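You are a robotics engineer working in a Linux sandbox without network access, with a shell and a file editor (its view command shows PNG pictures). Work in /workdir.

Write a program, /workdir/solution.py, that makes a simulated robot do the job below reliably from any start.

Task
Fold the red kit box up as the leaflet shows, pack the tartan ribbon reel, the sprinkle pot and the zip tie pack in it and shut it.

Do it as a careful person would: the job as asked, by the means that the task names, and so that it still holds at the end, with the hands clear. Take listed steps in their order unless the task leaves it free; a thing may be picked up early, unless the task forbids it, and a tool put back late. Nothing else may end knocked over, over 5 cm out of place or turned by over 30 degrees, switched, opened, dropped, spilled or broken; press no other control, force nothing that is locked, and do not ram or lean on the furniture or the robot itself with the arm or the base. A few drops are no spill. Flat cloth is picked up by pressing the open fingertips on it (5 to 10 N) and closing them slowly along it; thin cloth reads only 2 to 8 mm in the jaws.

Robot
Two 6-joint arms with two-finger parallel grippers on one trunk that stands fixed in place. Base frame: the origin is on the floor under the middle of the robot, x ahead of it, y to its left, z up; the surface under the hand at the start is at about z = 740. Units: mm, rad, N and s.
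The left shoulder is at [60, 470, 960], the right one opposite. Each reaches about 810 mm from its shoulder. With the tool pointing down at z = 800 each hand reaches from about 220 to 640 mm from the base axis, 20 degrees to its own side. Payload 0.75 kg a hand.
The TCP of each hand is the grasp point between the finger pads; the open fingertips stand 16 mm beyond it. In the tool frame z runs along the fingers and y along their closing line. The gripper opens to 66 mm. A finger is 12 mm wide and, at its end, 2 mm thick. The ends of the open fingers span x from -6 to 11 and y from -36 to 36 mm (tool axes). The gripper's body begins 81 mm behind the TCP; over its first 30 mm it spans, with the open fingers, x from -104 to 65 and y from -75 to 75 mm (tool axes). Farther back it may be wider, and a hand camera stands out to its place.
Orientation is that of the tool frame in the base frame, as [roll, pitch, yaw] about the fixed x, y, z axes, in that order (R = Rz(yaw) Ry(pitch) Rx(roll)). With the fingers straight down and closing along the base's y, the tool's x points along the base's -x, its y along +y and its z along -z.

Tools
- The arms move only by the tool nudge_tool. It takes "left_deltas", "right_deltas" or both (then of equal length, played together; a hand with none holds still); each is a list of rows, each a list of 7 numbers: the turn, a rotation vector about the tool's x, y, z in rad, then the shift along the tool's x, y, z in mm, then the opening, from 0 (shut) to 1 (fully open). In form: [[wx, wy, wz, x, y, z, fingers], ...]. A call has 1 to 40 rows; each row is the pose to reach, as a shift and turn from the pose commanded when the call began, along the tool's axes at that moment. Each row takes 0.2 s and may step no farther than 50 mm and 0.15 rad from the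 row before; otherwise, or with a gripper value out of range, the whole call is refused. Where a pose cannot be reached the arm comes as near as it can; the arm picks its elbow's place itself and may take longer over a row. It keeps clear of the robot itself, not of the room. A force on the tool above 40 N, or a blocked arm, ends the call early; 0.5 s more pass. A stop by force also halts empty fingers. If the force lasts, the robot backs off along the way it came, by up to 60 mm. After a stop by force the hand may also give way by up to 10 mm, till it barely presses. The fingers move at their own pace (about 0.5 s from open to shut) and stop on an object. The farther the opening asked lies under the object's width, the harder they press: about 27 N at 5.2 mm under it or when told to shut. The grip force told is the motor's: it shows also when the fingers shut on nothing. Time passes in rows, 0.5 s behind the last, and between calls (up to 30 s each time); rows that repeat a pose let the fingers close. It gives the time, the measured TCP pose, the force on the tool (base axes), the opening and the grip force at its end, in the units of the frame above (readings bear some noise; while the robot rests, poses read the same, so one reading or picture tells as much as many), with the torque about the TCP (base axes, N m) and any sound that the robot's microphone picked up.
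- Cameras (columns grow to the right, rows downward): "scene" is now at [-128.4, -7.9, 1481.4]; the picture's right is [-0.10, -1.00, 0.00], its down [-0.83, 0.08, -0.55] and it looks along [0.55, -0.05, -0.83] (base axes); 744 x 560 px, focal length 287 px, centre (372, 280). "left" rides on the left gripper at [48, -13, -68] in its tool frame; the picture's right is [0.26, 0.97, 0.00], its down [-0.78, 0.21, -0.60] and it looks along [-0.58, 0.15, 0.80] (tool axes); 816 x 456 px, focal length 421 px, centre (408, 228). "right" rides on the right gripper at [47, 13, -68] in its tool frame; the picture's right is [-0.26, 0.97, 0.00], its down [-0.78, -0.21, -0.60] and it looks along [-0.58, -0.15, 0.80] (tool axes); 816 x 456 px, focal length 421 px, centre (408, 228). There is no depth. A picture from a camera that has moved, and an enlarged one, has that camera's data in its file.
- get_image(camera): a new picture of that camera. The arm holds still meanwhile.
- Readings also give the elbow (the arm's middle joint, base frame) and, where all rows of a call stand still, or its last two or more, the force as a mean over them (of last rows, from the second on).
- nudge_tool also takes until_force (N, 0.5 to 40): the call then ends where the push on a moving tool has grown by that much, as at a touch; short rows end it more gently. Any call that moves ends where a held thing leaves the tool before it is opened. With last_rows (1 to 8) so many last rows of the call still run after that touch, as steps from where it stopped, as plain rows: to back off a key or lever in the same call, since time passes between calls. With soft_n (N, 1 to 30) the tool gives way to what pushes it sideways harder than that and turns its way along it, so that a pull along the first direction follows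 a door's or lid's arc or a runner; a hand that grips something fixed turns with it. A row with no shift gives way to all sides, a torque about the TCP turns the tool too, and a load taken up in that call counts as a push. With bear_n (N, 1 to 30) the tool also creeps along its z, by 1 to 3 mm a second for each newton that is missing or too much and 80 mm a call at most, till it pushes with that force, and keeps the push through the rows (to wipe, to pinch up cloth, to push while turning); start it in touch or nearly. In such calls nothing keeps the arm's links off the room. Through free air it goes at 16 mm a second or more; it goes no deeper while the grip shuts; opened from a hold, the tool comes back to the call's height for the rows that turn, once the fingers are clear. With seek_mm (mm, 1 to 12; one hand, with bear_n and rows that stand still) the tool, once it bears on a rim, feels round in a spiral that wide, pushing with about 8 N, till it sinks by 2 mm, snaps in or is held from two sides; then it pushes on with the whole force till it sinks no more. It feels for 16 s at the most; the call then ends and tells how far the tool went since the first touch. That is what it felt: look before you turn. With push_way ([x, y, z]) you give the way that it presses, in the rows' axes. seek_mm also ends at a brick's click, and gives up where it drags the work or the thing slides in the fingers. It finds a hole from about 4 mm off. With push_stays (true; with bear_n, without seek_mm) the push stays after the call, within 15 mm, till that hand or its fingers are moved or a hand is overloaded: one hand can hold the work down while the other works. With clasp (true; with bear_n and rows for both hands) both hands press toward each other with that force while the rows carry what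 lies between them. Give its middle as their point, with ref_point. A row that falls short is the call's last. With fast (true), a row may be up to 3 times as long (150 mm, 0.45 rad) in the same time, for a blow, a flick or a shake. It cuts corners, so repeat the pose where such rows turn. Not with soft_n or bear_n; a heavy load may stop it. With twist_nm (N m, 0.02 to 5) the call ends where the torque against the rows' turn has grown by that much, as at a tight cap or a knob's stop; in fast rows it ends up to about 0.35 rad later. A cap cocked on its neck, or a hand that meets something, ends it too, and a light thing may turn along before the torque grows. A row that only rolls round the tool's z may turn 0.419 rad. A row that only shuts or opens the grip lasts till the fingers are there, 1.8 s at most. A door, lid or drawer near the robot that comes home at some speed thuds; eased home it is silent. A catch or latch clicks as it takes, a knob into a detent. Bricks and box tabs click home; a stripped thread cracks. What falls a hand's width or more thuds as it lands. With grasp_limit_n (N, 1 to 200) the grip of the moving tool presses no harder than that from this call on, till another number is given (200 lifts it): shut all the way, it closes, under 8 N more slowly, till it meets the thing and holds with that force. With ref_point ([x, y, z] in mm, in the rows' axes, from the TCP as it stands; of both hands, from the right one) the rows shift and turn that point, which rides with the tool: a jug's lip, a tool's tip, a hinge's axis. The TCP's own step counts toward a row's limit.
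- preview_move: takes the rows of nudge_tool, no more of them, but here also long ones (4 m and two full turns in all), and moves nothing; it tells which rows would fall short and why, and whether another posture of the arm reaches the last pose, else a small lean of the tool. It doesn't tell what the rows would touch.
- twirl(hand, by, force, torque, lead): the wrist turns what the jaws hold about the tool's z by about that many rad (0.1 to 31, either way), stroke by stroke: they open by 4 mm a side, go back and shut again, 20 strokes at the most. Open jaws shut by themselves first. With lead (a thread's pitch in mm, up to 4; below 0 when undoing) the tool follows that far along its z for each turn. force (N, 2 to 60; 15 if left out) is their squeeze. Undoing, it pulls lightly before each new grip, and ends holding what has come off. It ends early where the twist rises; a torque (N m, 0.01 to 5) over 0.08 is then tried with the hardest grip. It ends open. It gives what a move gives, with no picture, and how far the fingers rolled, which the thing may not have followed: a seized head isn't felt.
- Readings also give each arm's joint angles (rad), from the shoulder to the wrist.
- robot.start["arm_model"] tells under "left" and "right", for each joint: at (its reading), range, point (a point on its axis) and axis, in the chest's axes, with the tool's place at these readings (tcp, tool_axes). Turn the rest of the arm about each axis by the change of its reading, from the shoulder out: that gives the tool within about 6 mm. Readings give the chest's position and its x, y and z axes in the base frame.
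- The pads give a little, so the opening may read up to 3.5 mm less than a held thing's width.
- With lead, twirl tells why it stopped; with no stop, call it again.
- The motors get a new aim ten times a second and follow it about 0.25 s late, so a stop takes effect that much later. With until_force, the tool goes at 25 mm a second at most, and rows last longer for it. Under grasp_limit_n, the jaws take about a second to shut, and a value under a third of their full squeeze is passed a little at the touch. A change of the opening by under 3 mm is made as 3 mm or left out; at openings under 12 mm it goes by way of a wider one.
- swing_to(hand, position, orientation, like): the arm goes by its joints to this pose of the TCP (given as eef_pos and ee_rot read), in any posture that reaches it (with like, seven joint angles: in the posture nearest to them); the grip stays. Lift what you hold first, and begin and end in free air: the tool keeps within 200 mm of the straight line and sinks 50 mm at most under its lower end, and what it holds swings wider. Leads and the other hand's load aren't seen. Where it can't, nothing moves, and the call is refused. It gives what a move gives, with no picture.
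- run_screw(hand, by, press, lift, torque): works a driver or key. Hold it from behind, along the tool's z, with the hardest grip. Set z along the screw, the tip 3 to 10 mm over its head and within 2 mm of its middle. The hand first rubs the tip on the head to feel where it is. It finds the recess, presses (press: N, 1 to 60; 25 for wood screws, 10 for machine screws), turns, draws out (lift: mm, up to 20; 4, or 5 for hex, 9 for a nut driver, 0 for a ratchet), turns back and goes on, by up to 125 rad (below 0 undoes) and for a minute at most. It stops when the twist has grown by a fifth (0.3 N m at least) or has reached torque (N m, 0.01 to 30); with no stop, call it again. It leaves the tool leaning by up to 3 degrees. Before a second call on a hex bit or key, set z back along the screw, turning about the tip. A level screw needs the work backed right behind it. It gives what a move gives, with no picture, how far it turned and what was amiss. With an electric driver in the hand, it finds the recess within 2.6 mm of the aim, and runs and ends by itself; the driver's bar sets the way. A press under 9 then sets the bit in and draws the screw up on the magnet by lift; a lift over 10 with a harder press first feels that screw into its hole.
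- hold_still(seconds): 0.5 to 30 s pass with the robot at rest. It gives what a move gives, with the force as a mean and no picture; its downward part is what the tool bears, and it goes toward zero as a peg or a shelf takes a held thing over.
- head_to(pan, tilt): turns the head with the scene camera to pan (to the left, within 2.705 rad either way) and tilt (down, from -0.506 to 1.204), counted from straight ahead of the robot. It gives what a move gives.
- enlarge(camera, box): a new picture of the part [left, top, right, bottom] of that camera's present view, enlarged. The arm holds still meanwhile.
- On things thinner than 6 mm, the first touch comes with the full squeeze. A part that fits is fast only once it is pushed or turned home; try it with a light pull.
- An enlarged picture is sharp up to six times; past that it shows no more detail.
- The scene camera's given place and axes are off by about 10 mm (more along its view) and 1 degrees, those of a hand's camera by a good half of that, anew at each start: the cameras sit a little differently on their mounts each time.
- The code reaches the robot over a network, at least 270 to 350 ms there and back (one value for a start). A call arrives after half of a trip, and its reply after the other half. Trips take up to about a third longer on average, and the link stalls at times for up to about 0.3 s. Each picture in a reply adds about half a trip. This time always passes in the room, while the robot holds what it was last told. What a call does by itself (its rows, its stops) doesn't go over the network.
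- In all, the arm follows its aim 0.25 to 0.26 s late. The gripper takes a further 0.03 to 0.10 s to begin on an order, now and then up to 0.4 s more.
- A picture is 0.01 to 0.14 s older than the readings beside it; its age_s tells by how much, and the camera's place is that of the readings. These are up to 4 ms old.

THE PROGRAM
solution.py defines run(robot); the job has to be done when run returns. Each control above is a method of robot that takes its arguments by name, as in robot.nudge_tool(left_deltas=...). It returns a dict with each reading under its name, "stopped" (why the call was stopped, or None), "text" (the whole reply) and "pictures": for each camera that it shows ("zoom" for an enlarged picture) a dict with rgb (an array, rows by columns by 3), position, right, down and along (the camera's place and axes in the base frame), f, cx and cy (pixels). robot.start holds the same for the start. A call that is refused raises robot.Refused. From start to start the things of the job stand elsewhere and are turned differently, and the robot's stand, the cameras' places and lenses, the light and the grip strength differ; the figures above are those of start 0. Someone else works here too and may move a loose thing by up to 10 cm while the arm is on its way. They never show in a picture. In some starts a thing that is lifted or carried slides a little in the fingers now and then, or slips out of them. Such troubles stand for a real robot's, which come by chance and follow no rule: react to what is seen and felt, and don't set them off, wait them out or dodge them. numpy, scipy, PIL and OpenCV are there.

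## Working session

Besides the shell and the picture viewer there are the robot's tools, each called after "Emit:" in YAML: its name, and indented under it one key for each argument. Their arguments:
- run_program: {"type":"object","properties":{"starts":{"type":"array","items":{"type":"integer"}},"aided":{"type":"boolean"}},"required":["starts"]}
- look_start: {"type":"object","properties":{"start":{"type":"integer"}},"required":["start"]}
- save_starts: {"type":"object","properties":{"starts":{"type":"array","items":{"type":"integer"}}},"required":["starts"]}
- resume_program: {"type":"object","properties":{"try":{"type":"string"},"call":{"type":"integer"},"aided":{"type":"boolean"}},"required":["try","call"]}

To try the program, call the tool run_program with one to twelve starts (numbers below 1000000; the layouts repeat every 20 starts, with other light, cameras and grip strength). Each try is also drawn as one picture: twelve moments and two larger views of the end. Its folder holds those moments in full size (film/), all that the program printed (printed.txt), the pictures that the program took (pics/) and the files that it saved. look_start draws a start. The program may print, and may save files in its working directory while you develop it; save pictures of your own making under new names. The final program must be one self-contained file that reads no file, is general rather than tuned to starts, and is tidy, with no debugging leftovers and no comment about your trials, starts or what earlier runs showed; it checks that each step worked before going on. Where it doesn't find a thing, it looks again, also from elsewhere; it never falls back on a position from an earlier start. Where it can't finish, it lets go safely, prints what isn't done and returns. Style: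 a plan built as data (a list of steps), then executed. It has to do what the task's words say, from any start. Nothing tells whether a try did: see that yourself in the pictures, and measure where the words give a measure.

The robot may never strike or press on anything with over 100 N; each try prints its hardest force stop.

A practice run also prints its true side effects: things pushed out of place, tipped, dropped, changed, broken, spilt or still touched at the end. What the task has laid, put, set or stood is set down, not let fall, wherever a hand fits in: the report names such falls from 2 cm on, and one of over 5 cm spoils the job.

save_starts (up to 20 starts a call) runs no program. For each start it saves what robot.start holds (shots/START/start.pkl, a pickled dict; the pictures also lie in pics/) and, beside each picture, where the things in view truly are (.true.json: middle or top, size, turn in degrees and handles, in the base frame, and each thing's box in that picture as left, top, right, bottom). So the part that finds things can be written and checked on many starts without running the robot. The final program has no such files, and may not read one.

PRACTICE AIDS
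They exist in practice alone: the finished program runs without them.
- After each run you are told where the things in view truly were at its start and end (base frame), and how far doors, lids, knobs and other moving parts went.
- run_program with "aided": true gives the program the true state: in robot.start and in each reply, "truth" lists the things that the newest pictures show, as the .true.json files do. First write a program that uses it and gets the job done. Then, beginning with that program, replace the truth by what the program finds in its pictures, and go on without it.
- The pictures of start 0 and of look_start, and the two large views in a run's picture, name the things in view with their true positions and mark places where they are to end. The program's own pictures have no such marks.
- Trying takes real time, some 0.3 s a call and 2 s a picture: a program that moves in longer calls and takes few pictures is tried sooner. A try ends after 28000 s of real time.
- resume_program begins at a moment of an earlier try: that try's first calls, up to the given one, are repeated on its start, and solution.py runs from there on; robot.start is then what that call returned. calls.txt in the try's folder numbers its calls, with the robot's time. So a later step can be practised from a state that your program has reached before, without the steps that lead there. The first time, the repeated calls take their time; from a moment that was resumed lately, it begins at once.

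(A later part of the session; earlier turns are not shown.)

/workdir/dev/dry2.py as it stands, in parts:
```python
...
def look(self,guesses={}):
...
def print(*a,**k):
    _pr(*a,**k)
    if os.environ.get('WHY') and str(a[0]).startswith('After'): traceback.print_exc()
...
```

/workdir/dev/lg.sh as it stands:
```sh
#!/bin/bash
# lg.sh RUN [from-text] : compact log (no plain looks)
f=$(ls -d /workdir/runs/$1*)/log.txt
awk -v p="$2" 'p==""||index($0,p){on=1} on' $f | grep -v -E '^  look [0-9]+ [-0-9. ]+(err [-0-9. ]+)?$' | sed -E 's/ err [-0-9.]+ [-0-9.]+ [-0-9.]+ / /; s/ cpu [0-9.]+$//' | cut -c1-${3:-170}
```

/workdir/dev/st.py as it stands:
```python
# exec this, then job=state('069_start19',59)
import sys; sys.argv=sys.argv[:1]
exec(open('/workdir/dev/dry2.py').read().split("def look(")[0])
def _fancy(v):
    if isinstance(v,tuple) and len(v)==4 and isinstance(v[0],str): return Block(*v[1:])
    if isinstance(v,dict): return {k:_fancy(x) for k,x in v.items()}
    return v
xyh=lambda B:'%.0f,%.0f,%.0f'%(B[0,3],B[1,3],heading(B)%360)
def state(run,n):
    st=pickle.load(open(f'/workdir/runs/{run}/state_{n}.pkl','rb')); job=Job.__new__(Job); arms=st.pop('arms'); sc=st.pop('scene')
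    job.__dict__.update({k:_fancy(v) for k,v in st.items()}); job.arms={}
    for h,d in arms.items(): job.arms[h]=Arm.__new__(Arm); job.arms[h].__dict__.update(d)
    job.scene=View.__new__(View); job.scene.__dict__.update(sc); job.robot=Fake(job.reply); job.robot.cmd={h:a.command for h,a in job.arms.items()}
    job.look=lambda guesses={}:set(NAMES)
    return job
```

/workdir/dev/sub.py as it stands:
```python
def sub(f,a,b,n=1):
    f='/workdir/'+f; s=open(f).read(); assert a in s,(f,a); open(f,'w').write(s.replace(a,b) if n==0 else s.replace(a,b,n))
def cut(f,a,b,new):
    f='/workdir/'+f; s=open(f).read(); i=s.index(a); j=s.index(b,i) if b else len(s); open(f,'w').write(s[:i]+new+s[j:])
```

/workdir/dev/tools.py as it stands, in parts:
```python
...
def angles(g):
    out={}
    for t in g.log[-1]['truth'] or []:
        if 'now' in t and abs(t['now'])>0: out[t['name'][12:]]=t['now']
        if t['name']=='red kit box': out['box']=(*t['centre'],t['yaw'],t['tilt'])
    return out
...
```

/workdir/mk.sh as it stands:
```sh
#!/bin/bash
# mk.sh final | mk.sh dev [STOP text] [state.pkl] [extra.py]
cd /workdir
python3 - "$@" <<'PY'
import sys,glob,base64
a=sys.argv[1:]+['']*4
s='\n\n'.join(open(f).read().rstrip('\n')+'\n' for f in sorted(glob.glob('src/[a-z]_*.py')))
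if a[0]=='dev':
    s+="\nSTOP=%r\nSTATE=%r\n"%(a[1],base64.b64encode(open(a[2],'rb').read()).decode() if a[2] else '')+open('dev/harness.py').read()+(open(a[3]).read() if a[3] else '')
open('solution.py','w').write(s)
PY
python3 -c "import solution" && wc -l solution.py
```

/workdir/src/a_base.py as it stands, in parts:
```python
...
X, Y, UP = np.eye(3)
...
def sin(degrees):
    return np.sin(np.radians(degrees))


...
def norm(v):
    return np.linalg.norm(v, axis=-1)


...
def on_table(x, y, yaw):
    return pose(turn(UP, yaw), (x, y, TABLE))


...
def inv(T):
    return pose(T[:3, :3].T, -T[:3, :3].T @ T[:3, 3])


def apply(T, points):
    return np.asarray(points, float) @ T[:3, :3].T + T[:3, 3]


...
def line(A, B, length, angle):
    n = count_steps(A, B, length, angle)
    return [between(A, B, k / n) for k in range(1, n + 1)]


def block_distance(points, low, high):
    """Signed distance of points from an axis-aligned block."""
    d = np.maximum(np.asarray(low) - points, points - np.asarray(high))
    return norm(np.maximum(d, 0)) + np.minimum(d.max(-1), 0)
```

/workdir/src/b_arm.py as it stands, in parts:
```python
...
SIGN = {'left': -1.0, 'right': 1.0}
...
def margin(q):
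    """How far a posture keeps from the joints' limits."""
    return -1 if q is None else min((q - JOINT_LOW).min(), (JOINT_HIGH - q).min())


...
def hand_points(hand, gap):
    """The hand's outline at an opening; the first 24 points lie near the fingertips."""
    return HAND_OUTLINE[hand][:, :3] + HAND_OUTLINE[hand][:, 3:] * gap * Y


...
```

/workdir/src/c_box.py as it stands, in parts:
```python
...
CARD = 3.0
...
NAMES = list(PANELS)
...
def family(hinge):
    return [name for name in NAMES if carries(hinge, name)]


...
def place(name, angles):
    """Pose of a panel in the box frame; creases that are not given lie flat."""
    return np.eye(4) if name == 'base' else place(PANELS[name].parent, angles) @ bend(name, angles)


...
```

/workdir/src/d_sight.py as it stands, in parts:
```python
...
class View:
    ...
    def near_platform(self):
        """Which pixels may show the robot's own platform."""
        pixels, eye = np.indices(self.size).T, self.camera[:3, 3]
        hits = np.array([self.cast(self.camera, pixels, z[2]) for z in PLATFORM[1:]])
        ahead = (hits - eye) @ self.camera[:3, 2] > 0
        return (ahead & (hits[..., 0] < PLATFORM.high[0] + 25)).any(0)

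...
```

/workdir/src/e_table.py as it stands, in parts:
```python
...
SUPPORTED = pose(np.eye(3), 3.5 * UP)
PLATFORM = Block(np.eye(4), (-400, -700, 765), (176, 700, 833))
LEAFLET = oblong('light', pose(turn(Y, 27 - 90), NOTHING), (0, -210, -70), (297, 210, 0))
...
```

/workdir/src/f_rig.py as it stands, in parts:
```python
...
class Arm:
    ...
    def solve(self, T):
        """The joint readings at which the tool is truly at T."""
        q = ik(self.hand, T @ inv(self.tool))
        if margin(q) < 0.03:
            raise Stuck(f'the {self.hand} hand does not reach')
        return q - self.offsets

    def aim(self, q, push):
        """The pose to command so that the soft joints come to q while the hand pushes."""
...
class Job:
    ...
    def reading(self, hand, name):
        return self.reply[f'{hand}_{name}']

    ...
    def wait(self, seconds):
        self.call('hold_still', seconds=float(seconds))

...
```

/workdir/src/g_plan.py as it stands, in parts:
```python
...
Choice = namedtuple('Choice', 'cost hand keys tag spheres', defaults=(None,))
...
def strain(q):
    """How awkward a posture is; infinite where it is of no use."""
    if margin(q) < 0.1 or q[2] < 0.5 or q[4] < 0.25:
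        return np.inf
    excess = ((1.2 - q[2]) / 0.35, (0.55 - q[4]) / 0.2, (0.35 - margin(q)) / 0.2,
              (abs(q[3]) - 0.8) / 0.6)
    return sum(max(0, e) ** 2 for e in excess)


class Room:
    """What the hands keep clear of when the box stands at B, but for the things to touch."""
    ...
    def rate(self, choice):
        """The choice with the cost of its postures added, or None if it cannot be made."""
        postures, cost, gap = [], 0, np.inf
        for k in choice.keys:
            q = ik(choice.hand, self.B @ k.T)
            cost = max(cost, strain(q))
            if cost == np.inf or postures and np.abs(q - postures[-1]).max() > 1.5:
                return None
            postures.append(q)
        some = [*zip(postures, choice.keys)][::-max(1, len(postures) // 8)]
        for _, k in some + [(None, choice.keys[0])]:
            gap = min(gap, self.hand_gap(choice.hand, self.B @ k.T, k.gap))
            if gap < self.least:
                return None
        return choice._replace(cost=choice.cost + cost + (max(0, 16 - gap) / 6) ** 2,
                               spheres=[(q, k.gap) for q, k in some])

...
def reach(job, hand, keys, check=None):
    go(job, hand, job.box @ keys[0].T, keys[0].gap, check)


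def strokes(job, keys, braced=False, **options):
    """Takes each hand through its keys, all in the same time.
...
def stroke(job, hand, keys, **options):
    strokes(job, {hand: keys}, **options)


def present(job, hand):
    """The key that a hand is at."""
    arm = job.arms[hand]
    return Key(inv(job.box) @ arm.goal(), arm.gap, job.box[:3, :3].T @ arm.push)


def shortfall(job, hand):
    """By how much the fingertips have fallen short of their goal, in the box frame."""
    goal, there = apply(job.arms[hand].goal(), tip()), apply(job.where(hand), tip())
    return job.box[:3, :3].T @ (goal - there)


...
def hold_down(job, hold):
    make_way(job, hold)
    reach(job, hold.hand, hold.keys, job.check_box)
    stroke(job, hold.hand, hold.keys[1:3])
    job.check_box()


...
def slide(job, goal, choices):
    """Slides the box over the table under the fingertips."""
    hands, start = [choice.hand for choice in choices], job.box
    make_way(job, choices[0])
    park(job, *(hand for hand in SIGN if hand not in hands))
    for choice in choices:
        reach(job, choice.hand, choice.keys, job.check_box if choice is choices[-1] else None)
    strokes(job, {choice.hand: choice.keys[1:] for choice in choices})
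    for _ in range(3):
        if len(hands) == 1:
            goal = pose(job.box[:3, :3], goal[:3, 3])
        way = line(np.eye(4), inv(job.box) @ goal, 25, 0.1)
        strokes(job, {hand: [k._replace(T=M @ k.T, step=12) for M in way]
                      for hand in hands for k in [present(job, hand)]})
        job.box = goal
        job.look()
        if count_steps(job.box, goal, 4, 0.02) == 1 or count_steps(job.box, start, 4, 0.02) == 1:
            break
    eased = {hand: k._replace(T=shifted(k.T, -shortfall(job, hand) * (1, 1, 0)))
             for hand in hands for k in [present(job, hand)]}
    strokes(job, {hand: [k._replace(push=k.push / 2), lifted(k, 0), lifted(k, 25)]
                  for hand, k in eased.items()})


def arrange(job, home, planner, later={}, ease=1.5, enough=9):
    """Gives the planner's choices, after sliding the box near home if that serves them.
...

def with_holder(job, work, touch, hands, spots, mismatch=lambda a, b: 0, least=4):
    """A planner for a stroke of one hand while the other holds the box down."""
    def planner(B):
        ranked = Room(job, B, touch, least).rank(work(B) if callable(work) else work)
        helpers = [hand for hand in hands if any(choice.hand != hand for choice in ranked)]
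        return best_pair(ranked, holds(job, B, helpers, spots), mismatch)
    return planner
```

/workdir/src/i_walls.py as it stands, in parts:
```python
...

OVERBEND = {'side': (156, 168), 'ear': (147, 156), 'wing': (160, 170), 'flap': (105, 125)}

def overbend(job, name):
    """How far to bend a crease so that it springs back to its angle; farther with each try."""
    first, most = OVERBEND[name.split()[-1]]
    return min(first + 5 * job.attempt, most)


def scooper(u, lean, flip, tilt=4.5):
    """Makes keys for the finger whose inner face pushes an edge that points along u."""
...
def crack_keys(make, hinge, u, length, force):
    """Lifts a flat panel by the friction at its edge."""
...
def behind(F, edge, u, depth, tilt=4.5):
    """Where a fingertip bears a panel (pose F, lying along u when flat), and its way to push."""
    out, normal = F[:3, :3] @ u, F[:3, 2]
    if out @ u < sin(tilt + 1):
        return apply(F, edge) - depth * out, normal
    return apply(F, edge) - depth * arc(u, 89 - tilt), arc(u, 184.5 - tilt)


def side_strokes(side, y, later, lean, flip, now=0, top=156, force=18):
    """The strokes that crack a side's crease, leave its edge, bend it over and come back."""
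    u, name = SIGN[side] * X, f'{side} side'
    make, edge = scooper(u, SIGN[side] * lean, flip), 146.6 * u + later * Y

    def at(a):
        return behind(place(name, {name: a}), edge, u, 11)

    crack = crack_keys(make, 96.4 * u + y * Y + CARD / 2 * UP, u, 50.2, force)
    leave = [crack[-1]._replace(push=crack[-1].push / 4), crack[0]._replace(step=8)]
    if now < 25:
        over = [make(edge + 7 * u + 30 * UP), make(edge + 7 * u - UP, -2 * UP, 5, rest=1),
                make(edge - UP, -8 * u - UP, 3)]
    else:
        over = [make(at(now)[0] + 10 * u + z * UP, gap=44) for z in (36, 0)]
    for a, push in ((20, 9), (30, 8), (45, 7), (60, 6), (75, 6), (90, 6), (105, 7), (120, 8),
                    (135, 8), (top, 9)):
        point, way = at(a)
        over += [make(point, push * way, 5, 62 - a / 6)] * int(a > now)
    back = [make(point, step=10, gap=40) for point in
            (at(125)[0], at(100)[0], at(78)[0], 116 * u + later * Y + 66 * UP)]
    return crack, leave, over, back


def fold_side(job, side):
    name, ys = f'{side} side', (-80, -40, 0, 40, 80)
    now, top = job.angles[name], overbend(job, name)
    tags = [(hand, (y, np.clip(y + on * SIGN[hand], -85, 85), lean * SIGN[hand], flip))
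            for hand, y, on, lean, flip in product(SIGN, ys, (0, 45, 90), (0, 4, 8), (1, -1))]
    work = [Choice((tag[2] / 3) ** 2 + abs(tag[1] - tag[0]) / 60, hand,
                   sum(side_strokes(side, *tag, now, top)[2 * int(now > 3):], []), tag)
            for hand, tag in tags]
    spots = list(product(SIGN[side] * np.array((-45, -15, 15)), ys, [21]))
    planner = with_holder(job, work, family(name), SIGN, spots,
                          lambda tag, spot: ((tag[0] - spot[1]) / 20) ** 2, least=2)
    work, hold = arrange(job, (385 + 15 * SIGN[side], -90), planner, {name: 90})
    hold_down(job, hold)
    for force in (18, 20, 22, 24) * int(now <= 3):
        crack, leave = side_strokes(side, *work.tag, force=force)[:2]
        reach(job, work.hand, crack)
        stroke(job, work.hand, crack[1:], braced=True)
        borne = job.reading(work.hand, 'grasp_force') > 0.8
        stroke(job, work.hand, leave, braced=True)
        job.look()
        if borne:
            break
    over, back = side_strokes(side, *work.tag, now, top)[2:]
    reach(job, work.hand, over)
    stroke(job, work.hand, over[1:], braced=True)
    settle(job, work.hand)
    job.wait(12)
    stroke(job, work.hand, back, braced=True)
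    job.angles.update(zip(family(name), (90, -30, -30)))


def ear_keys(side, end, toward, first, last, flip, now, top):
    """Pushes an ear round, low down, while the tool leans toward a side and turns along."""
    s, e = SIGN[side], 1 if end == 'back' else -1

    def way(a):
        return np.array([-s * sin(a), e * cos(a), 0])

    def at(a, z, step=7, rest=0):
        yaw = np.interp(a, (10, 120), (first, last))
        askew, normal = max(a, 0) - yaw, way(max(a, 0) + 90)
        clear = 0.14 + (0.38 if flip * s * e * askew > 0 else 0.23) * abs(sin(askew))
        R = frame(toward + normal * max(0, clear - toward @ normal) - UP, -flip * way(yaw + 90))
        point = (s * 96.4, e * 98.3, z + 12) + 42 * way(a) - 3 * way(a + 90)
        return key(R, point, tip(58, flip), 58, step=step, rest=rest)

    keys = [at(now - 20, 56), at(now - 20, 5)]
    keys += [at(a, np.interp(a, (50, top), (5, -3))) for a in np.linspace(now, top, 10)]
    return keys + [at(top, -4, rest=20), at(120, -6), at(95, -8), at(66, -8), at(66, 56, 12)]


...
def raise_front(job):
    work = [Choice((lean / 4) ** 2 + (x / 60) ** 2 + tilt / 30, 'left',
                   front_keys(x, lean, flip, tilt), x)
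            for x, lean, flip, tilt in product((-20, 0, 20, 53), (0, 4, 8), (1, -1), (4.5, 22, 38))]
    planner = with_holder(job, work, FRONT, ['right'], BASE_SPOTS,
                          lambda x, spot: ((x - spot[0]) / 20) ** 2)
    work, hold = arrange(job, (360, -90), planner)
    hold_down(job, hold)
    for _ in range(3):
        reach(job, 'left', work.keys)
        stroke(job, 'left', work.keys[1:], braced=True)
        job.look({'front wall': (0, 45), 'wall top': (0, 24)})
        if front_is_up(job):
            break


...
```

```bash
cd /workdir && grep -E "^(10[89]|11[0-3]|12[4-7]|13[89]|14[01]) |look (10[4-9]|12[0-5]|13[0-9]) " runs/074_start59/detail.txt | cut -c1-200; grep -E "^(1[56][019]|17[67]|19[234]) |look (15[5-9]|19[01])|calib" runs/074_start48/detail.txt | cut -c1-200
```

```text
  look 104 387 -235 189.4 err -1.6 0.9 0.2 
  look 107 387 -235 189.4 err -1.7 0.9 0.2 
108 nudg t234 | l0 at 14 -77 6 short 1 0 0 push 0 0 -21 F -2 4 20 gap 60 grip 0.1 | r40 at 90 -18 85 short 32 -22 -51 push 0 0 0 F -7 -5 -3 gap 62 grip 0.0
109 nudg t237 | l0 at 14 -77 6 short 1 1 0 push 0 0 -21 F -2 4 20 gap 60 grip 0.1 | r9 at 125 -39 32 short -2 -1 2 push 0 0 0 F -2 -2 4 gap 62 grip 0.2
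110 nudg t239 | l33 at 14 -77 6 short 1 1 0 push 8 -0 -21 F -1 4 20 gap 60 grip 0.1 | r33 at 125 -39 8 short -16 -1 21 push -14 -0 -3 F -1 -2 5 gap 62 grip 0.0
111 nudg t242 | l10 at -13 -113 41 short 25 5 -2 push 0 0 0 F -6 13 -7 gap 66 grip 0.0
112 nudg t243 | r9 at 127 -38 7 short 3 -1 45 push 0 0 0 F 2 2 2 gap 66 grip 0.0
113 nudg t244 | r8 at 122 -41 -1 short 4 2 53 push 0 0 0 F 0 -0 3 gap 66 grip 0.0
  look 121 393 -230 188.7 err -1.9 0.9 0.2 
  look 124 393 -230 188.7 err -1.8 0.9 0.3 
125 nudg t285 | l0 at 15 -76 6 short -0 -0 1 push 0 0 -21 F -1 -0 25 gap 60 grip 0.0 | r27 at 123 -38 34 short -0 -2 -0 push 0 0 0 F -2 -1 5 gap 62 grip 0.0
126 nudg t289 | l33 at 15 -77 7 short 0 0 -0 push 8 0 -21 F 5 -9 3 gap 60 grip 0.0 | r33 at 127 -37 1 short -17 -3 28 push -14 0 -3 F 2 -0 3 gap 62 grip 0.1
127 nudg t292 | l9 at 12 -102 55 short 2 -6 -16 push 0 0 0 F -8 13 -7 gap 66 grip 0.1
  look 133 394 -230 188.5 err -1.7 0.9 0.2 rs=-0/0 rfe?0/0 rbe=-0/0
  look 135 394 -230 188.5 err -1.8 0.9 0.1 
  look 138 395 -230 188.6 err -1.6 1.0 0.2 
139 nudg t334 | l0 at 15 -77 6 short 0 0 0 push 0 0 -21 F -5 14 19 gap 60 grip 0.0 | r27 at 126 -39 33 short -3 -1 0 push 0 0 0 F -2 1 4 gap 62 grip 0.0
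140 nudg t341 | l33 at 16 -77 6 short -1 1 1 push 8 0 -21 F -9 -5 25 gap 59 grip 0.2 | r33 at 108 -39 27 short 1 -1 2 push -14 -0 -3 F 14 3 -9 gap 64 grip 6.5
141 nudg t343 | l4 at 16 -77 6 short -1 1 1 push 0 0 -21 F -4 -0 25 gap 59 grip 0.2 | r4 at 123 -40 34 short -0 -0 -0 push 0 0 0 F -6 -5 -7 gap 62 grip 0.0
  calib 0.66 ('l', [0.1, 0.0, 0.1, 0.8, -0.8, -0.6], [1.3, 0.1, 0.9]) ('r', [-0.8, -0.3, 0.4, 1.7, 1.0, -1.5], [-0.8, 0.5, 0.6]) ['platform', 0, 'leaflet', 'tray']
150 nudg t348 | l8 at 67 -182 4 short 2 4 1 push 0 0 -11 F -7 11 1 gap 0 grip 19.5 | r8 at -107 211 4 short -6 -6 -0 push 0 0 -11 F 16 5 21 gap 0 grip 19.8
  look 156 387 -222 189.7 err -2.5 -2.2 -0.3 
  look 159 387 -222 189.7 err -2.5 -2.1 -0.3 
160 nudg t366 | l0 at -16 -77 6 short 1 0 0 push 0 0 -21 F 4 -5 22 gap 60 grip 0.1 | r19 at 124 -39 34 short -1 -1 -0 push 0 0 0 F -2 -2 4 gap 62 grip 0.1
161 nudg t368 | l33 at -16 -77 6 short 1 0 0 push 8 0 -21 F 4 -5 23 gap 60 grip 0.1 | r33 at 125 -38 15 short -16 -2 13 push -14 -0 -3 F -1 0 5 gap 62 grip 0.2
169 swin t389 | r0 at 115 324 246 short 0 -0 -1 push 0 0 0 F -2 -0 -4 gap 66 grip 0.0
176 nudg t413 | l0 at -14 -77 6 short -0 -0 0 push 0 0 -21 F 1 -0 22 gap 60 grip 0.1 | r28 at 123 -40 34 short 0 -0 -0 push 0 0 0 F -2 -2 4 gap 62 grip 0.0
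177 nudg t415 | l33 at -14 -77 6 short -0 -0 0 push 8 -0 -21 F -1 -1 22 gap 60 grip 0.1 | r33 at 125 -39 13 short -16 -1 15 push -14 0 -3 F -2 -2 4 gap 62 grip 0.0
  look 191 391 -220 189.2 err -2.6 -2.0 -0.4 
192 nudg t460 | l0 at -13 -76 6 short -1 -1 0 push 0 0 -21 F -5 7 23 gap 60 grip 0.1 | r28 at 122 -39 33 short 0 -1 0 push 0 0 0 F -2 -1 4 gap 62 grip 0.0
193 nudg t468 | l33 at -14 -77 6 short -1 -0 0 push 8 -0 -21 F -8 -0 23 gap 60 grip 0.1 | r33 at 109 -39 26 short 1 -1 2 push -14 -0 -3 F 15 3 -7 gap 64 grip 5.8
194 nudg t470 | l4 at -14 -76 6 short -1 -0 0 push 0 0 -21 F -5 8 21 gap 60 grip 0.1 | r4 at 122 -38 34 short 0 -2 -0 push 0 0 0 F -7 -6 -5 gap 62 grip 0.0
```

```bash
cd /workdir && python3 - <<'E'
exec(open('/workdir/dev/st.py').read())
import re
def clear(T,gap):
    P=apply(T,hand_points('right',gap)); d=block_distance(P,PLATFORM.low,PLATFORM.high); i=d.argmin(); return d[i],hand_points('right',gap)[i]
for d in sorted(glob.glob('runs/07[34]*')):
    L=open(d+'/log.txt').read().split('\n'); step=None
    for i,l in enumerate(L):
        if ' try ' in l and l[:1].isupper(): step=l
        if step and 'RIGHT SIDE' in step and l.startswith('  plan') and l.split()[2]=='r':
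            n=int(step.split()[-3]); job=state(d[5:],n); tag=eval(l.split()[4])
            looks=[m for m in L[i+1:i+4] if m.startswith('  look')][:2]
            if job.angles['right side']>3 or not looks: continue
            job.box=on_table(*map(float,looks[-1].split()[2:5])); arm=job.arms['right']
            keys=side_strokes('right',*tag)[0][:4]
            true=[clear(job.box@k.T,62) for k in keys]; cmd=[clear(arm.aim(arm.solve(job.box@k.T),job.box[:3,:3]@k.push),62) for k in keys]
            bad=[m[5:90] for m in L[i+1:i+5] if m.startswith('   #')][:1]
            print(d[5:],xyh(job.box),tag,'true %.1f'%min(t[0] for t in true),'cmd %.1f'%min(t[0] for t in cmd),cmd[1][1],bad and bad[0][:45])
E
```

```text
073_start21 402,-184,180 (-80, -35, 0, -1) true 21.6 cmd 13.1 [ 25. -75. -76.] 83 ['stopped in row 2 (right hand): the force
073_start23 401,-162,178 (-80, -35, 0, -1) true 22.0 cmd 21.4 [-25. -75. -76.] 113 ['stopped in row 2 (right hand): the forc
073_start24 399,-126,177 (-80, -35, 0, 1) true 21.2 cmd 14.5 [ 25.  75. -76.] 112 ['stopped in row 2 (right hand): the forc
073_start28 401,-235,179 (-80, -35, 0, -1) true 21.6 cmd 20.0 [-25. -75. -76.] 108 ['stopped in row 2 (right hand): the forc
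073_start29 418,-115,185 (-80, -35, 0, -1) true 28.9 cmd 27.9 [ 25. -75. -76.] []
073_start32 401,-221,179 (-80, -35, 0, -1) true 21.7 cmd 22.2 [-25. -75. -76.] 108 ['stopped in row 2 (right hand): the forc
073_start39 404,-236,181 (-80, -35, 0, -1) true 22.3 cmd 24.2 [-25. -75. -76.] 83 ['stopped in row 2 (right hand): the force
074_start41 401,-172,180 (-40, 5, 0, -1) true 20.4 cmd 11.0 [ 25. -75. -76.] []
074_start42 387,-90,180 (-80, -35, 0, -1) true 6.7 cmd 3.0 [ 25. -75. -76.] []
074_start43 400,-161,178 (-80, 10, 0, -1) true 21.0 cmd 21.4 [-25. -75. -76.] []
074_start44 399,-137,179 (-80, 10, 0, -1) true 19.3 cmd 12.5 [ 25. -75. -76.] []
074_start46 400,-137,177 (-80, -35, 0, 1) true 22.2 cmd 19.8 [ 25.  75. -76.] []
074_start48 387,-222,190 (-40, 5, 0, -1) true -1.3 cmd -4.5 [ 25. -75. -76.] 161 ["right hand out of reach, approached as 
074_start48 390,-221,189 (-40, 5, 0, -1) true 1.9 cmd -1.2 [ 25. -75. -76.] 177 ["right hand out of reach, approached as 
074_start48 391,-220,189 (-40, 5, 0, -1) true 2.9 cmd -0.2 [ 25. -75. -76.] 197 ['stopped in row 37 (right hand): the for
074_start52 399,-212,179 (-40, 5, 0, -1) true 18.7 cmd 19.2 [-25. -75. -76.] []
074_start59 387,-235,189 (-40, 5, 0, -1) true -1.2 cmd 0.2 [ 25. -75. -76.] 110 ["right hand out of reach, approached as 
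074_start59 393,-230,189 (-40, 5, 0, -1) true 5.2 cmd 6.7 [ 25. -75. -76.] 126 ['stopped in row 14 (right hand): the for
074_start59 395,-230,189 (-40, 5, 0, -1) true 7.2 cmd 8.7 [ 25. -75. -76.] 144 ['stopped in row 37 (right hand): the for
```

```bash
cd /workdir && python3 - <<'E'
exec(open('dev/sub.py').read())
sub('src/e_table.py',"(176, 700, 833))","(182, 700, 836))")
sub('src/d_sight.py',"PLATFORM.high[0] + 25","PLATFORM.high[0] + 20")
sub('src/g_plan.py',"""        for _, k in some + [(None, choice.keys[0])]:
""","""        for k in choice.keys[:2] + [k for _, k in some]:
""")
E
(python3 dev/dry2.py 19 2 4 | cut -c1-420 > /tmp/a.txt &  python3 dev/dry2.py 8 12 17 | cut -c1-420; wait; cat /tmp/a.txt)
```

```text
8 327,-245,183  ls:->370,-234,180r3 rs:->400,-234,180Rr6[6s] rbe:r5 rfe:->370,-234,170l6 lbe:->400,-234,180r7 lfe:->370,-234,170r6[6s] rfw:->345,-246,180l8 tiwi:->285,-138,180Rl6 llot:->380,-138,180Rr4 rbw:r4 rw:r4 lw:r4 f:r4 ptrr:->320,-130,180Rl5 psp:l3 pztp:l6 sl:r2 | t 811 calls 211 looks 67 cpu 27 
12 331,-275,170  ls:->370,-222,180r3 rs:->400,-210,180Rr4[7s] rbe:r4 rfe:l5 lbe:->400,-222,180Rr7 lfe:->355,-222,170r5[7s] rfw:->360,-222,180l6 tiwi:->315,-126,180Rl5 llot:->380,-114,180Rr3 rbw:r4 rw:r3 lw:r4 f:r3 ptrr:->320,-106,180Rl3 psp:l2 pztp:l6 sl:r2 | t 810 calls 207 looks 66 cpu 26 
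17 292,-130,151  ls:->355,-162,180r3 rs:->400,-126,190r2[8s] rbe:r2 rfe:->385,-174,180l5 lbe:->370,-114,180Rr4 lfe:->340,-126,180Rl6 rfw:l3 tiwi:->360,-90,180Rl4 llot:r1 rbw:r3 rw:r1 lw:r2 f:r1 ptrr:l3 psp:l3 pztp:l4 sl:r2 | t 770 calls 196 looks 63 cpu 25 
19 439,-287,179  rs:->400,-234,179Rr6[6s] ls:->370,-234,179Rr4 lbe:->400,-234,179Rr7 lfe:->355,-234,170r5[6s] rbe:->370,-234,180r9 rfe:->370,-234,170l6 rfw:->360,-234,180l5 tiwi:->285,-138,180Rl6 llot:->380,-126,180Rr4 rbw:r4 rw:r4 lw:r4 f:r4 ptrr:->335,-130,180Rl5 psp:l4 pztp:l7 sl:r2 | t 832 calls 217 looks 69 cpu 27 
2 318,-115,197  ls:->370,-90,180r3 rs:->400,-162,180Rr5[7s] rbe:r3 rfe:l4 lbe:r7 lfe:->370,-90,180Rl7 rfw:l1 tiwi:l5 llot:r2 rbw:r3 rw:r2 lw:r2 f:r2 ptrr:->335,-70,180Rl2 psp:l1 pztp:l4 sl:r2 | t 777 calls 187 looks 59 cpu 15 
4 290,-155,166  ls:->325,-150,180r3 rs:->385,-222,190r7 rbe:->385,-138,180r2 rfe:l1 lbe:r8 lfe:->340,-150,180Rl7 rfw:l2 tiwi:->360,-90,180Rl4 llot:r1 rbw:r3 rw:r1 lw:r2 f:r1 ptrr:l3 psp:l3 pztp:l5 sl:r2 | t 770 calls 188 looks 61 cpu 18 
```

```bash
cd /workdir && python3 - <<'E'
exec(open('dev/sub.py').read())
sub('src/i_walls.py',"OVERBEND = {'side': (156, 168), 'ear': (147, 156),","OVERBEND = {'ear': (147, 156),")
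cut('src/i_walls.py',"def side_strokes(","def ear_keys(",'''def side_strokes(side, y, later, lean, flip, now=0, force=18):
    """The strokes that crack a side's crease, leave its edge, bend it over, press, come back.

    On the side next to the robot the hand leans over with the card as it presses.
    """
    u, name = SIGN[side] * X, f'{side} side'
    make, edge = scooper(u, SIGN[side] * lean, flip), 146.6 * u + later * Y

    def at(a):
        return behind(place(name, {name: a}), edge, u, 11)

    def pushing(a, push, tilt=0):
        point, way = at(a)
        tilted = scooper(u, SIGN[side] * lean, flip, 4.5 + tilt * (side == 'right'))
        return tilted(point, push * way, 5, 62 - a / 6)

    crack = crack_keys(make, 96.4 * u + y * Y + CARD / 2 * UP, u, 50.2, force)
    leave = [crack[-1]._replace(push=crack[-1].push / 4), crack[0]._replace(step=8)]
    if now < 25:
        over = [make(edge + 7 * u + 30 * UP), make(edge + 7 * u - UP, -2 * UP, 5, rest=1),
                make(edge - UP, -8 * u - UP, 3)]
    else:
        over = [make(at(now)[0] + 10 * u + z * UP, gap=44) for z in (36, 0)]
    over += [pushing(*stage) for stage in (
        (20, 9), (30, 8), (45, 7), (60, 6), (75, 6), (90, 6), (105, 7), (120, 8), (135, 8, 2),
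        (156, 5, 11)) if stage[0] > now]
    press = [pushing(156, 9 + 5 * k, 14 + 3 * k)._replace(rest=2) for k in range(4)]
    back = [make(point, step=10, gap=40) for point in
            (at(125)[0], at(100)[0], at(78)[0], 116 * u + later * Y + 66 * UP)]
    return crack, leave, over, press, back


def fold_side(job, side):
    name, ys = f'{side} side', (-80, -40, 0, 40, 80)
    now = job.angles[name]
    tags = [(hand, (y, np.clip(y + on * SIGN[hand], -85, 85), lean * SIGN[hand], flip))
            for hand, y, on, lean, flip in product(SIGN, ys, (0, 45, 90), (0, 4, 8), (1, -1))]
    work = [Choice((tag[2] / 3) ** 2 + abs(tag[1] - tag[0]) / 60, hand,
                   sum(side_strokes(side, *tag, now)[2 * int(now > 3):], []), tag)
            for hand, tag in tags]
    spots = list(product(SIGN[side] * np.array((-45, -15, 15)), ys, [21]))
    planner = with_holder(job, work, family(name), SIGN, spots,
                          lambda tag, spot: ((tag[0] - spot[1]) / 20) ** 2, least=2)
    work, hold = arrange(job, (385 + 15 * SIGN[side], -90), planner, {name: 90})
    hold_down(job, hold)
    for force in (18, 20, 22, 24) * int(now <= 3):
        crack, leave = side_strokes(side, *work.tag, force=force)[:2]
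        reach(job, work.hand, crack)
        stroke(job, work.hand, crack[1:], braced=True)
        borne = job.reading(work.hand, 'grasp_force') > 0.8
        stroke(job, work.hand, leave, braced=True)
        job.look()
        if borne:
            break
    over, press, back = side_strokes(side, *work.tag, now)[2:]
    reach(job, work.hand, over)
    stroke(job, work.hand, over[1:], braced=True)
    for k in press:
        if shortfall(job, work.hand)[2] > -1:
            break
        if norm(job.reading(work.hand, 'wrist_force')) < 33:
            stroke(job, work.hand, [k], braced=True)
        else:
            job.wait(20)
    job.wait(12)
    stroke(job, work.hand, back, braced=True)
    job.angles.update(zip(family(name), (90, -30, -30)))


''')
E
cat > dev/x_plat.py <<'E'

def EXTRA(job): job.things['platform']=PLATFORM
E
./mk.sh dev "front wall" runs/074_start48/state_143.pkl dev/x_plat.py
```

```text
2277 solution.py
```

Emit:
resume_program:
  try: "074_start48"
  call: 143
  aided: true

```text
start 48: the program ran to its end; ended at 853 s after 185 calls; force stops 0; side effects: kit box front is still touched; picture: runs/075_start48/film.png
truly, at the start (base frame, mm): red kit box middle [328.0, -245.0, 741.0], turned -177.0 degrees; tartan ribbon reel middle [508.0, 108.0, 756.0], turned 100.0 degrees; red kit box inside top [328.0, -247.0, 743.0], turned -177.0 degrees; sprinkle pot middle [424.0, 93.0, 757.0], turned 100.0 degrees; zip tie pack middle [340.0, 78.0, 754.0], turned 100.0 degrees; trims tray middle [419.0, 92.0, 746.0], turned 100.0 degrees; red kit box back wall middle [335.0, -372.0, 741.0], turned to -0.0 degrees (shut 90.0, open 0.0); red kit box left side middle [450.0, -238.0, 741.0], turned to 0.0 degrees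 (shut 90.0, open 0.0); red kit box inner wall middle [317.0, -61.0, 741.0], turned to 0.0 degrees (shut 90.0, open 0.0); red kit box left back ear middle [456.0, -365.0, 741.0], turned to 0.0 degrees (shut 90.0, open 0.0); towel middle [430.0, 283.0, 761.0], its own corners [[564.0, 298.0, 742.0], [491.0, 345.0, 741.0], [295.0, 219.0, 763.0], [420.0, 298.0, 783.0]], 21% lying open; red kit box wall top middle [319.0, -89.0, 741.0], turned to -0.0 degrees (shut 90.0, open 0.0); red kit box right side middle [206.0, -252.0, 741.0], turned to 0.0 degrees (shut 90.0, open 0.0); red kit box front wall middle [321.0, -118.0, 741.0], turned to -0.0 degrees (shut 90.0, open 0.0); red kit box right back ear middle [213.0, -378.0, 741.0], turned to 0.0 degrees (shut 90.0, open 0.0); red kit box left front ear middle [442.0, -111.0, 741.0], turned to -0.0 degrees (shut 90.0, open 0.0)
truly, at the end (base frame, mm): red kit box middle [372.0, -243.0, 742.0], turned 171.0 degrees; tartan ribbon reel middle [508.0, 108.0, 756.0], turned 100.0 degrees; red kit box inside top [372.0, -245.0, 743.0], turned 171.0 degrees; sprinkle pot middle [424.0, 93.0, 757.0], turned 100.0 degrees; zip tie pack middle [340.0, 78.0, 754.0], turned 100.0 degrees; red kit box right front ear middle [320.0, -132.0, 769.0], turned to 84.2 degrees (shut 90.0, open 0.0); red kit box front wall middle [393.0, -117.0, 741.0], turned to -0.0 degrees (shut 90.0, open 0.0); red kit box wall top middle [397.0, -89.0, 741.0], turned to 0.0 degrees (shut 90.0, open 0.0); red kit box left front ear middle [454.0, -155.0, 766.0], turned to 85.4 degrees (shut 90.0, open 0.0); red kit box inner wall middle [402.0, -61.0, 742.0], turned to 0.0 degrees (shut 90.0, open 0.0); red kit box left side middle [467.0, -259.0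, 767.0], turned to 91.4 degrees (shut 90.0, open 0.0); red kit box right side middle [275.0, -227.0, 767.0], turned to 86.3 degrees (shut 90.0, open 0.0); red kit box left back ear middle [423.0, -351.0, 766.0], turned to 90.6 degrees (shut 90.0, open 0.0); trims tray middle [419.0, 92.0, 746.0], turned 100.0 degrees; red kit box right back ear middle [287.0, -331.0, 769.0], turned to 85.3 degrees (shut 90.0, open 0.0); red kit box back wall middle [351.0, -369.0, 742.0], turned to -0.0 degrees (shut 90.0, open 0.0)
truly, parts that move: red kit box back wall turns from 90 (shut) to 0 (open) degrees: -0 at the start, -0.1 to 0.5 on the way, -0 at the end; red kit box left side turns from 90 (shut) to 0 (open) degrees: 0 at the start, 0 to 160.7 on the way, 91.4 at the end; red kit box inner wall turns from 90 (shut) to 0 (open) degrees: 0 at the start, 0 to 0.1 on the way, 0 at the end; red kit box left back ear turns from 90 (shut) to 0 (open) degrees: 0 at the start, -77.9 to 146.2 on the way, 90.6 at the end; red kit box wall top turns from 90 (shut) to 0 (open) degrees: -0 at the start, -0.1 to 0.1 on the way, 0 at the end; red kit box right side turns from 90 (shut) to 0 (open) degrees: 0 at the start, 0 to 151.2 on the way, 86.3 at the end; red kit box front wall turns from 90 (shut) to 0 (open) degrees: -0 at the start, -0 to 0.1 on the way, -0 at the end; red kit box right back ear turns from 90 (shut) to 0 (open) degrees: 0 at the start, -46.5 to 137.7 on the way, 85.3 at the end
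Trying to fold the left back ear: a move ended early (out of reach).
```

```bash
cd /workdir; dev/lg.sh 075_start48 "" 200 | grep -v "^  look.*lfe?-45/-3. lbe?-45/-3.$" | head -50; grep -A34 "FOLD THE RIGHT SIDE try 0" runs/075_start48/detail.txt | grep -E "^[0-9]" | tail -9 | cut -c1-210
```

```text
FOLD THE RIGHT SIDE try 0 call 143 t 323
  slide 143 370 -237 179.9 -> 400 -234 179.9 ['r(0,30)']
  look 153 400 -233 179.0 lfe?-45/-38
  plan 154 r 1.9 (40,40,0,1) l 4.0 (15,-80)
  look 157 400 -233 179.0 lfe?-45/-38
  look 160 400 -233 179.0 lfe?-45/-38
  look 164 404 -232 180.5 lfe?-45/-37
  look 168 408 -231 182.2 rs?0/12 lfe?-45/-37
  look 177 426 -225 189.9 rs=82/81 rfe=-33/-32 rbe?-30/0 lfe?-45/-37 lbe=-45/-39
FOLD THE RIGHT SIDE try 1 call 177 t 463
  slide 177 426 -225 189.9 -> 385 -222 189.9 ['r(0,30)']
  look 184 420 -228 191.3 rs=82/74 rfe?-33/-27 rbe?-30/0 lfe=-45/-37 lbe?-45/-39
  plan 197 r 2.4 (-80,-35,0,1) l 2.6 (-15,-80)
FOLD THE RIGHT BACK EAR try 0 call 215 t 548
  slide 215 387 -222 194.2 -> 385 -234 180.0 ['l(55,-180)', 'r(-55,230)']
  plan 229 r 1.9 None l 2.8 (50,-130)
FOLD THE RIGHT FRONT EAR try 0 call 239 t 614
  slide 239 388 -232 180.0 -> 370 -234 170.0 ['l(55,-180)', 'r(-55,230)']
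  slide 252 373 -234 170.4 -> 370 -234 170.4 ['r(0,30)']
  plan 260 l 5.4 None r 0.9 (-50,55)
FOLD THE LEFT BACK EAR try 0 call 270 t 694
  slide 270 372 -234 170.5 -> 370 -234 190.0 ['l(55,-180)', 'r(-55,230)']
  look 278 379 -232 185.8 lfe?-45/-37 lbe=-45/-39
  look 280 380 -232 187.8 lfe?-45/-37 lbe=-45/-39
   # 281 ["left hand out of reach, approached as far as the arm can: row 1 (row 1: the arm would meet the robot's body; short by 8.0 mm and 0.017 rad)"]
  !! 281 Trying to fold the left back ear: a move ended early (out of reach).
  look 288 372 -242 189.5 ls=97/96 lfe?-45/-37 lbe=-40/-39
FOLD THE LEFT BACK EAR try 1 call 288 t 734
  plan 288 r 3.2 None l 2.9 (-50,-130)
  look 290 372 -242 189.5 lfe?-45/-37
  look 293 372 -242 189.6 lfe?-45/-37
  look 298 372 -243 189.5 ls=93/92 lfe?-45/-37 lbe=91/91
FOLD THE LEFT FRONT EAR try 0 call 298 t 769
  slide 298 372 -243 189.5 -> 370 -234 170.0 ['l(55,-180)', 'r(-55,230)']
  look 302 372 -243 189.5 lfe?-45/-37
  look 306 372 -240 176.4 lfe?-45/-37
  look 308 374 -235 171.6 lfe?-45/-37
  look 310 373 -234 170.4 lfe?-45/-37
  slide 311 373 -234 170.4 -> 370 -246 170.4 ['r(0,30)']
  look 314 373 -233 170.4 lfe?-45/-37
  look 318 370 -243 170.5 lfe?-45/-37
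  plan 319 r 4.6 None l 2.5 (50,-130)
  look 321 370 -243 170.5 lfe?-45/-37
  look 324 370 -244 170.5 lfe?-45/-37
  look 328 370 -245 170.3 ls=93/91 lfe=87/85
STOP 328
END 328 t 852
166 nudg t386 | l33 at 16 -77 6 short -1 1 0 push 9 -0 -21 F -5 -10 26 gap 60 grip 1.7 | r33 at 104 44 27 short 5 -4 2 push -15 0 -4 F 11 6 -9 gap 64 grip 4.5
167 nudg t388 | l4 at 17 -77 6 short -1 1 0 push 0 0 -21 F 1 -2 22 gap 60 grip 1.8 | r4 at 124 41 34 short -1 -1 -0 push 0 0 0 F -6 -3 -6 gap 62 grip 0.2
169 nudg t390 | l0 at 18 -76 6 short -1 1 0 push 0 0 -21 F 1 -2 23 gap 60 grip 1.6 | r1 at 123 40 31 short -1 -0 1 push 0 0 0 F 7 4 3 gap 62 grip 0.0
170 nudg t398 | l37 at 10 -80 6 short 6 4 1 push 1 0 -21 F 0 -10 24 gap 57 grip 0.1 | r37 at 47 41 31 short -3 -1 -7 push -2 -0 -5 F 15 6 32 gap 38 grip 5.4
171 hold t419 | l0 at 10 -80 6 short 7 4 1 push 1 0 -21 F -1 -7 24 gap 57 grip 0.0 | r0 at 46 41 30 short -3 -1 -6 push -2 -0 -5 F 14 9 30 gap 37 grip 3.1
172 hold t440 | l0 at 9 -80 6 short 7 4 1 push 1 0 -21 F -1 -5 24 gap 57 grip 0.0 | r0 at 46 41 29 short -2 -1 -5 push -2 -0 -5 F 13 6 26 gap 37 grip 2.6
173 nudg t443 | l9 at 9 -80 6 short 7 4 1 push 5 0 -21 F -9 1 25 gap 57 grip 0.1 | r9 at 47 41 31 short -2 -1 -5 push -8 0 -17 F 13 1 21 gap 38 grip 3.2
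174 nudg t445 | l5 at 9 -80 6 short 7 4 1 push 6 0 -21 F -6 -7 23 gap 57 grip 0.2 | r5 at 47 41 32 short -2 -1 -5 push -10 -0 -22 F 15 1 21 gap 38 grip 3.4
175 hold t458 | l0 at 9 -80 6 short 7 4 0 push 6 0 -21 F -7 -4 23 gap 57 grip 0.1 | r0 at 47 41 32 short -2 -1 -4 push -10 -0 -22 F 12 2 18 gap 36 grip 0.6
```

```bash
cd /workdir && grep -E "^(20[3-9]|21[0-4]) |look 21[0-9]" runs/075_start48/detail.txt | cut -c1-210; grep -E "look (238|239|269|270) " runs/075_start48/log.txt
```

```text
204 nudg t511 | l2 at -13 -77 27 short -0 0 -1 push 0 0 0 F 5 -15 5 gap 60 grip 0.1
205 nudg t513 | l8 at -13 -77 6 short -1 1 0 push 0 0 -21 F 4 -10 27 gap 60 grip 0.1
207 nudg t518 | l0 at -19 -77 6 short -1 0 0 push 0 0 -21 F 3 -8 25 gap 60 grip 0.1 | r18 at 92 -34 77 short 0 -1 1 push 0 0 0 F -2 -2 4 gap 44 grip 0.0
208 nudg t523 | l20 at -20 -77 6 short -1 0 0 push 1 -0 -21 F -2 -0 26 gap 60 grip 0.1 | r20 at 43 -34 28 short 1 -1 -4 push -2 0 -5 F 0 1 10 gap 36 grip 1.1
209 nudg t525 | l4 at -20 -77 6 short -1 0 0 push 2 -0 -21 F -0 -6 25 gap 60 grip 0.0 | r4 at 43 -34 28 short 1 -1 -3 push -4 0 -8 F -2 -3 6 gap 36 grip 0.2
210 nudg t527 | l4 at -20 -77 6 short -1 0 0 push 3 -0 -21 F -3 -3 25 gap 60 grip 0.1 | r4 at 43 -34 28 short 1 -1 -2 push -6 -0 -13 F -3 -4 6 gap 36 grip 0.1
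211 nudg t528 | l4 at -19 -77 6 short -1 0 0 push 5 0 -21 F -6 -1 25 gap 60 grip 0.0 | r4 at 44 -34 28 short 1 -1 -1 push -8 -0 -17 F -5 -6 6 gap 35 grip 0.2
212 nudg t530 | l5 at -19 -77 6 short -1 0 0 push 6 -0 -21 F -6 -1 24 gap 60 grip 0.1 | r5 at 44 -34 28 short 1 -1 -1 push -10 0 -22 F -1 -6 5 gap 36 grip 0.0
213 hold t543 | l0 at -19 -77 6 short -2 0 0 push 6 -0 -21 F -6 -1 23 gap 60 grip 0.1 | r0 at 45 -34 29 short 0 -1 -1 push -10 0 -22 F -1 -5 5 gap 35 grip 0.0
214 nudg t548 | l18 at -19 -77 6 short -1 0 0 push 0 0 -21 F 3 -7 25 gap 60 grip 0.1 | r18 at 96 -34 68 short 0 -1 -0 push 0 0 0 F -9 -5 -6 gap 41 grip 0.1
  look 215 387 -222 194.2 err -1.9 -2.1 -0.4 rs=90/90 rfe=-31/-31 rbe=-24/-25 lfe?-45/-37 lbe?-45/-39
  look 239 388 -232 180.0 err -1.7 -1.9 -0.4 rs=87/87 rbe=87/86 lfe?-45/-37 lbe?-45/-39
  look 270 372 -234 170.5 err -1.7 -1.9 -0.2 rs=87/86 rfe=85/85 lfe?-45/-37 lbe?-45/-39
```

```bash
cd /workdir && python3 - <<'E'
exec(open('dev/sub.py').read())
f='src/i_walls.py'
sub(f,"OVERBEND = {'ear': (147, 156),","OVERBEND = {'side': (160, 168), 'ear': (147, 156),")
sub(f,"lean, flip, now=0, force=18):","lean, flip, now=0, top=160, force=18):")
sub(f,"""        (156, 5, 11)) if stage[0] > now]
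    press = [pushing(156, 9 + 5 * k, 14 + 3 * k)._replace(rest=2) for k in range(4)]""","""        (156, 5, 10)) if stage[0] > now]
    press = [pushing(top, 8 + 6 * k, 12 + 2.5 * k)._replace(rest=2) for k in range(5)]""")
sub(f,"    now = job.angles[name]\n","    now, top = job.angles[name], overbend(job, name)\n")
sub(f,"side_strokes(side, *tag, now)[","side_strokes(side, *tag, now, top)[")
sub(f,"side_strokes(side, *work.tag, now)[","side_strokes(side, *work.tag, now, top)[")
sub(f,"""        if shortfall(job, work.hand)[2] > -1:
            break
        if norm(job.reading(work.hand, 'wrist_force')) < 33:
            stroke(job, work.hand, [k], braced=True)
        else:
            job.wait(20)
""","""        if norm(job.reading(work.hand, 'wrist_force')) > 33:
            job.wait(20)
            continue
        stroke(job, work.hand, [k], braced=True)
        if shortfall(job, work.hand)[2] > -3:
            break
""")
sub(f,"""    planner = with_holder(job, work, family(name), SIGN, spots,
                          lambda tag, spot: ((tag[0] - spot[1]) / 20) ** 2, least=2)""","""    planner = with_holder(job, work, family(name), SIGN, spots,
                          lambda tag, spot: askew(tag[0] - spot[1]), least=2)""")
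sub(f,"lambda x, spot: ((x - spot[0]) / 20) ** 2)","lambda x, spot: askew(x - spot[0]))")
sub('src/j_lid.py',"lambda x, spot: ((x - spot[0]) / 20) ** 2)","lambda x, spot: askew(x - spot[0]))")
sub(f,"        askew, normal = max(a, 0) - yaw","        lag, normal = max(a, 0) - yaw")
sub(f,"flip * s * e * askew > 0 else 0.23) * abs(sin(askew))","flip * s * e * lag > 0 else 0.23) * abs(sin(lag))")
g='src/g_plan.py'
sub(g,"def with_holder(","""def askew(offset):
    \"\"\"The cost of pushing along a line that misses the holding hand by this much.\"\"\"
    return (offset / 20) ** 2 if abs(offset) < 45 else np.inf


def with_holder(""")
sub(g,"""q[2] < 0.5 or q[4] < 0.25:
        return np.inf
    excess = ((1.2 - q[2]) / 0.35, (0.55 - q[4]) / 0.2, (0.35 - margin(q)) / 0.2,
              (abs(q[3]) - 0.8) / 0.6)""","""q[2] < 0.35 or q[4] < 0.25:
        return np.inf
    excess = ((1.2 - q[2]) / 0.35, (0.62 - q[2]) / 0.1, (0.55 - q[4]) / 0.2,
              (0.35 - margin(q)) / 0.2, (abs(q[3]) - 0.8) / 0.6)""")
sub(g,"""        way = line(np.eye(4), inv(job.box) @ goal, 25, 0.1)
        strokes(job, {hand: [k._replace(T=M @ k.T, step=12) for M in way]
                      for hand in hands for k in [present(job, hand)]})
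""","""        way = line(np.eye(4), inv(job.box) @ goal, 25, 0.1)
        grips = {hand: present(job, hand) for hand in hands}
        if not all(Room(job, goal, NAMES, 0).rate(Choice(0, hand, [k], None))
                   for hand, k in grips.items()):
            break
        strokes(job, {hand: [k._replace(T=M @ k.T, step=12) for M in way]
                      for hand, k in grips.items()})
""")
E
grep -n "askew" src/*.py | cut -c1-130; (python3 dev/dry2.py 19 2 4 | cut -c1-420 > /tmp/a.txt &  python3 dev/dry2.py 8 12 0 | cut -c1-420; wait; cat /tmp/a.txt)
```

```text
src/g_plan.py:382:def askew(offset):
src/i_walls.py:91:                          lambda tag, spot: askew(tag[0] - spot[1]), least=2)
src/i_walls.py:197:                          lambda x, spot: askew(x - spot[0]))
src/j_lid.py:27:                          lambda x, spot: askew(x - spot[0]))
8 327,-245,183  ls:->370,-234,180r3 | t 47 calls 16 looks 5 cpu 4 FAIL
12 331,-275,170  ls:->370,-222,180r3 | t 48 calls 16 looks 5 cpu 3 FAIL
0 321,-69,160  ls:->370,-90,180r3 | t 53 calls 16 looks 5 cpu 3 FAIL
Trying to fold the right side: the hands find no postures for it.Traceback (most recent call last):
  File "/workdir/dev/dry2.py", line 78, in <module>
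    print(s,xyh(on_table(*b['centre'][:2],b['yaw'])),''.join(OUT),'| t %.0f calls %d looks %d cpu %.0f'%(robot.t,robot.calls,robot.looks,time.process_time()-t),u or '',flush=True)
                                                                                                                             ^^^^^^^^^^^
AttributeError: 'Fake' object has no attribute 'looks'
```

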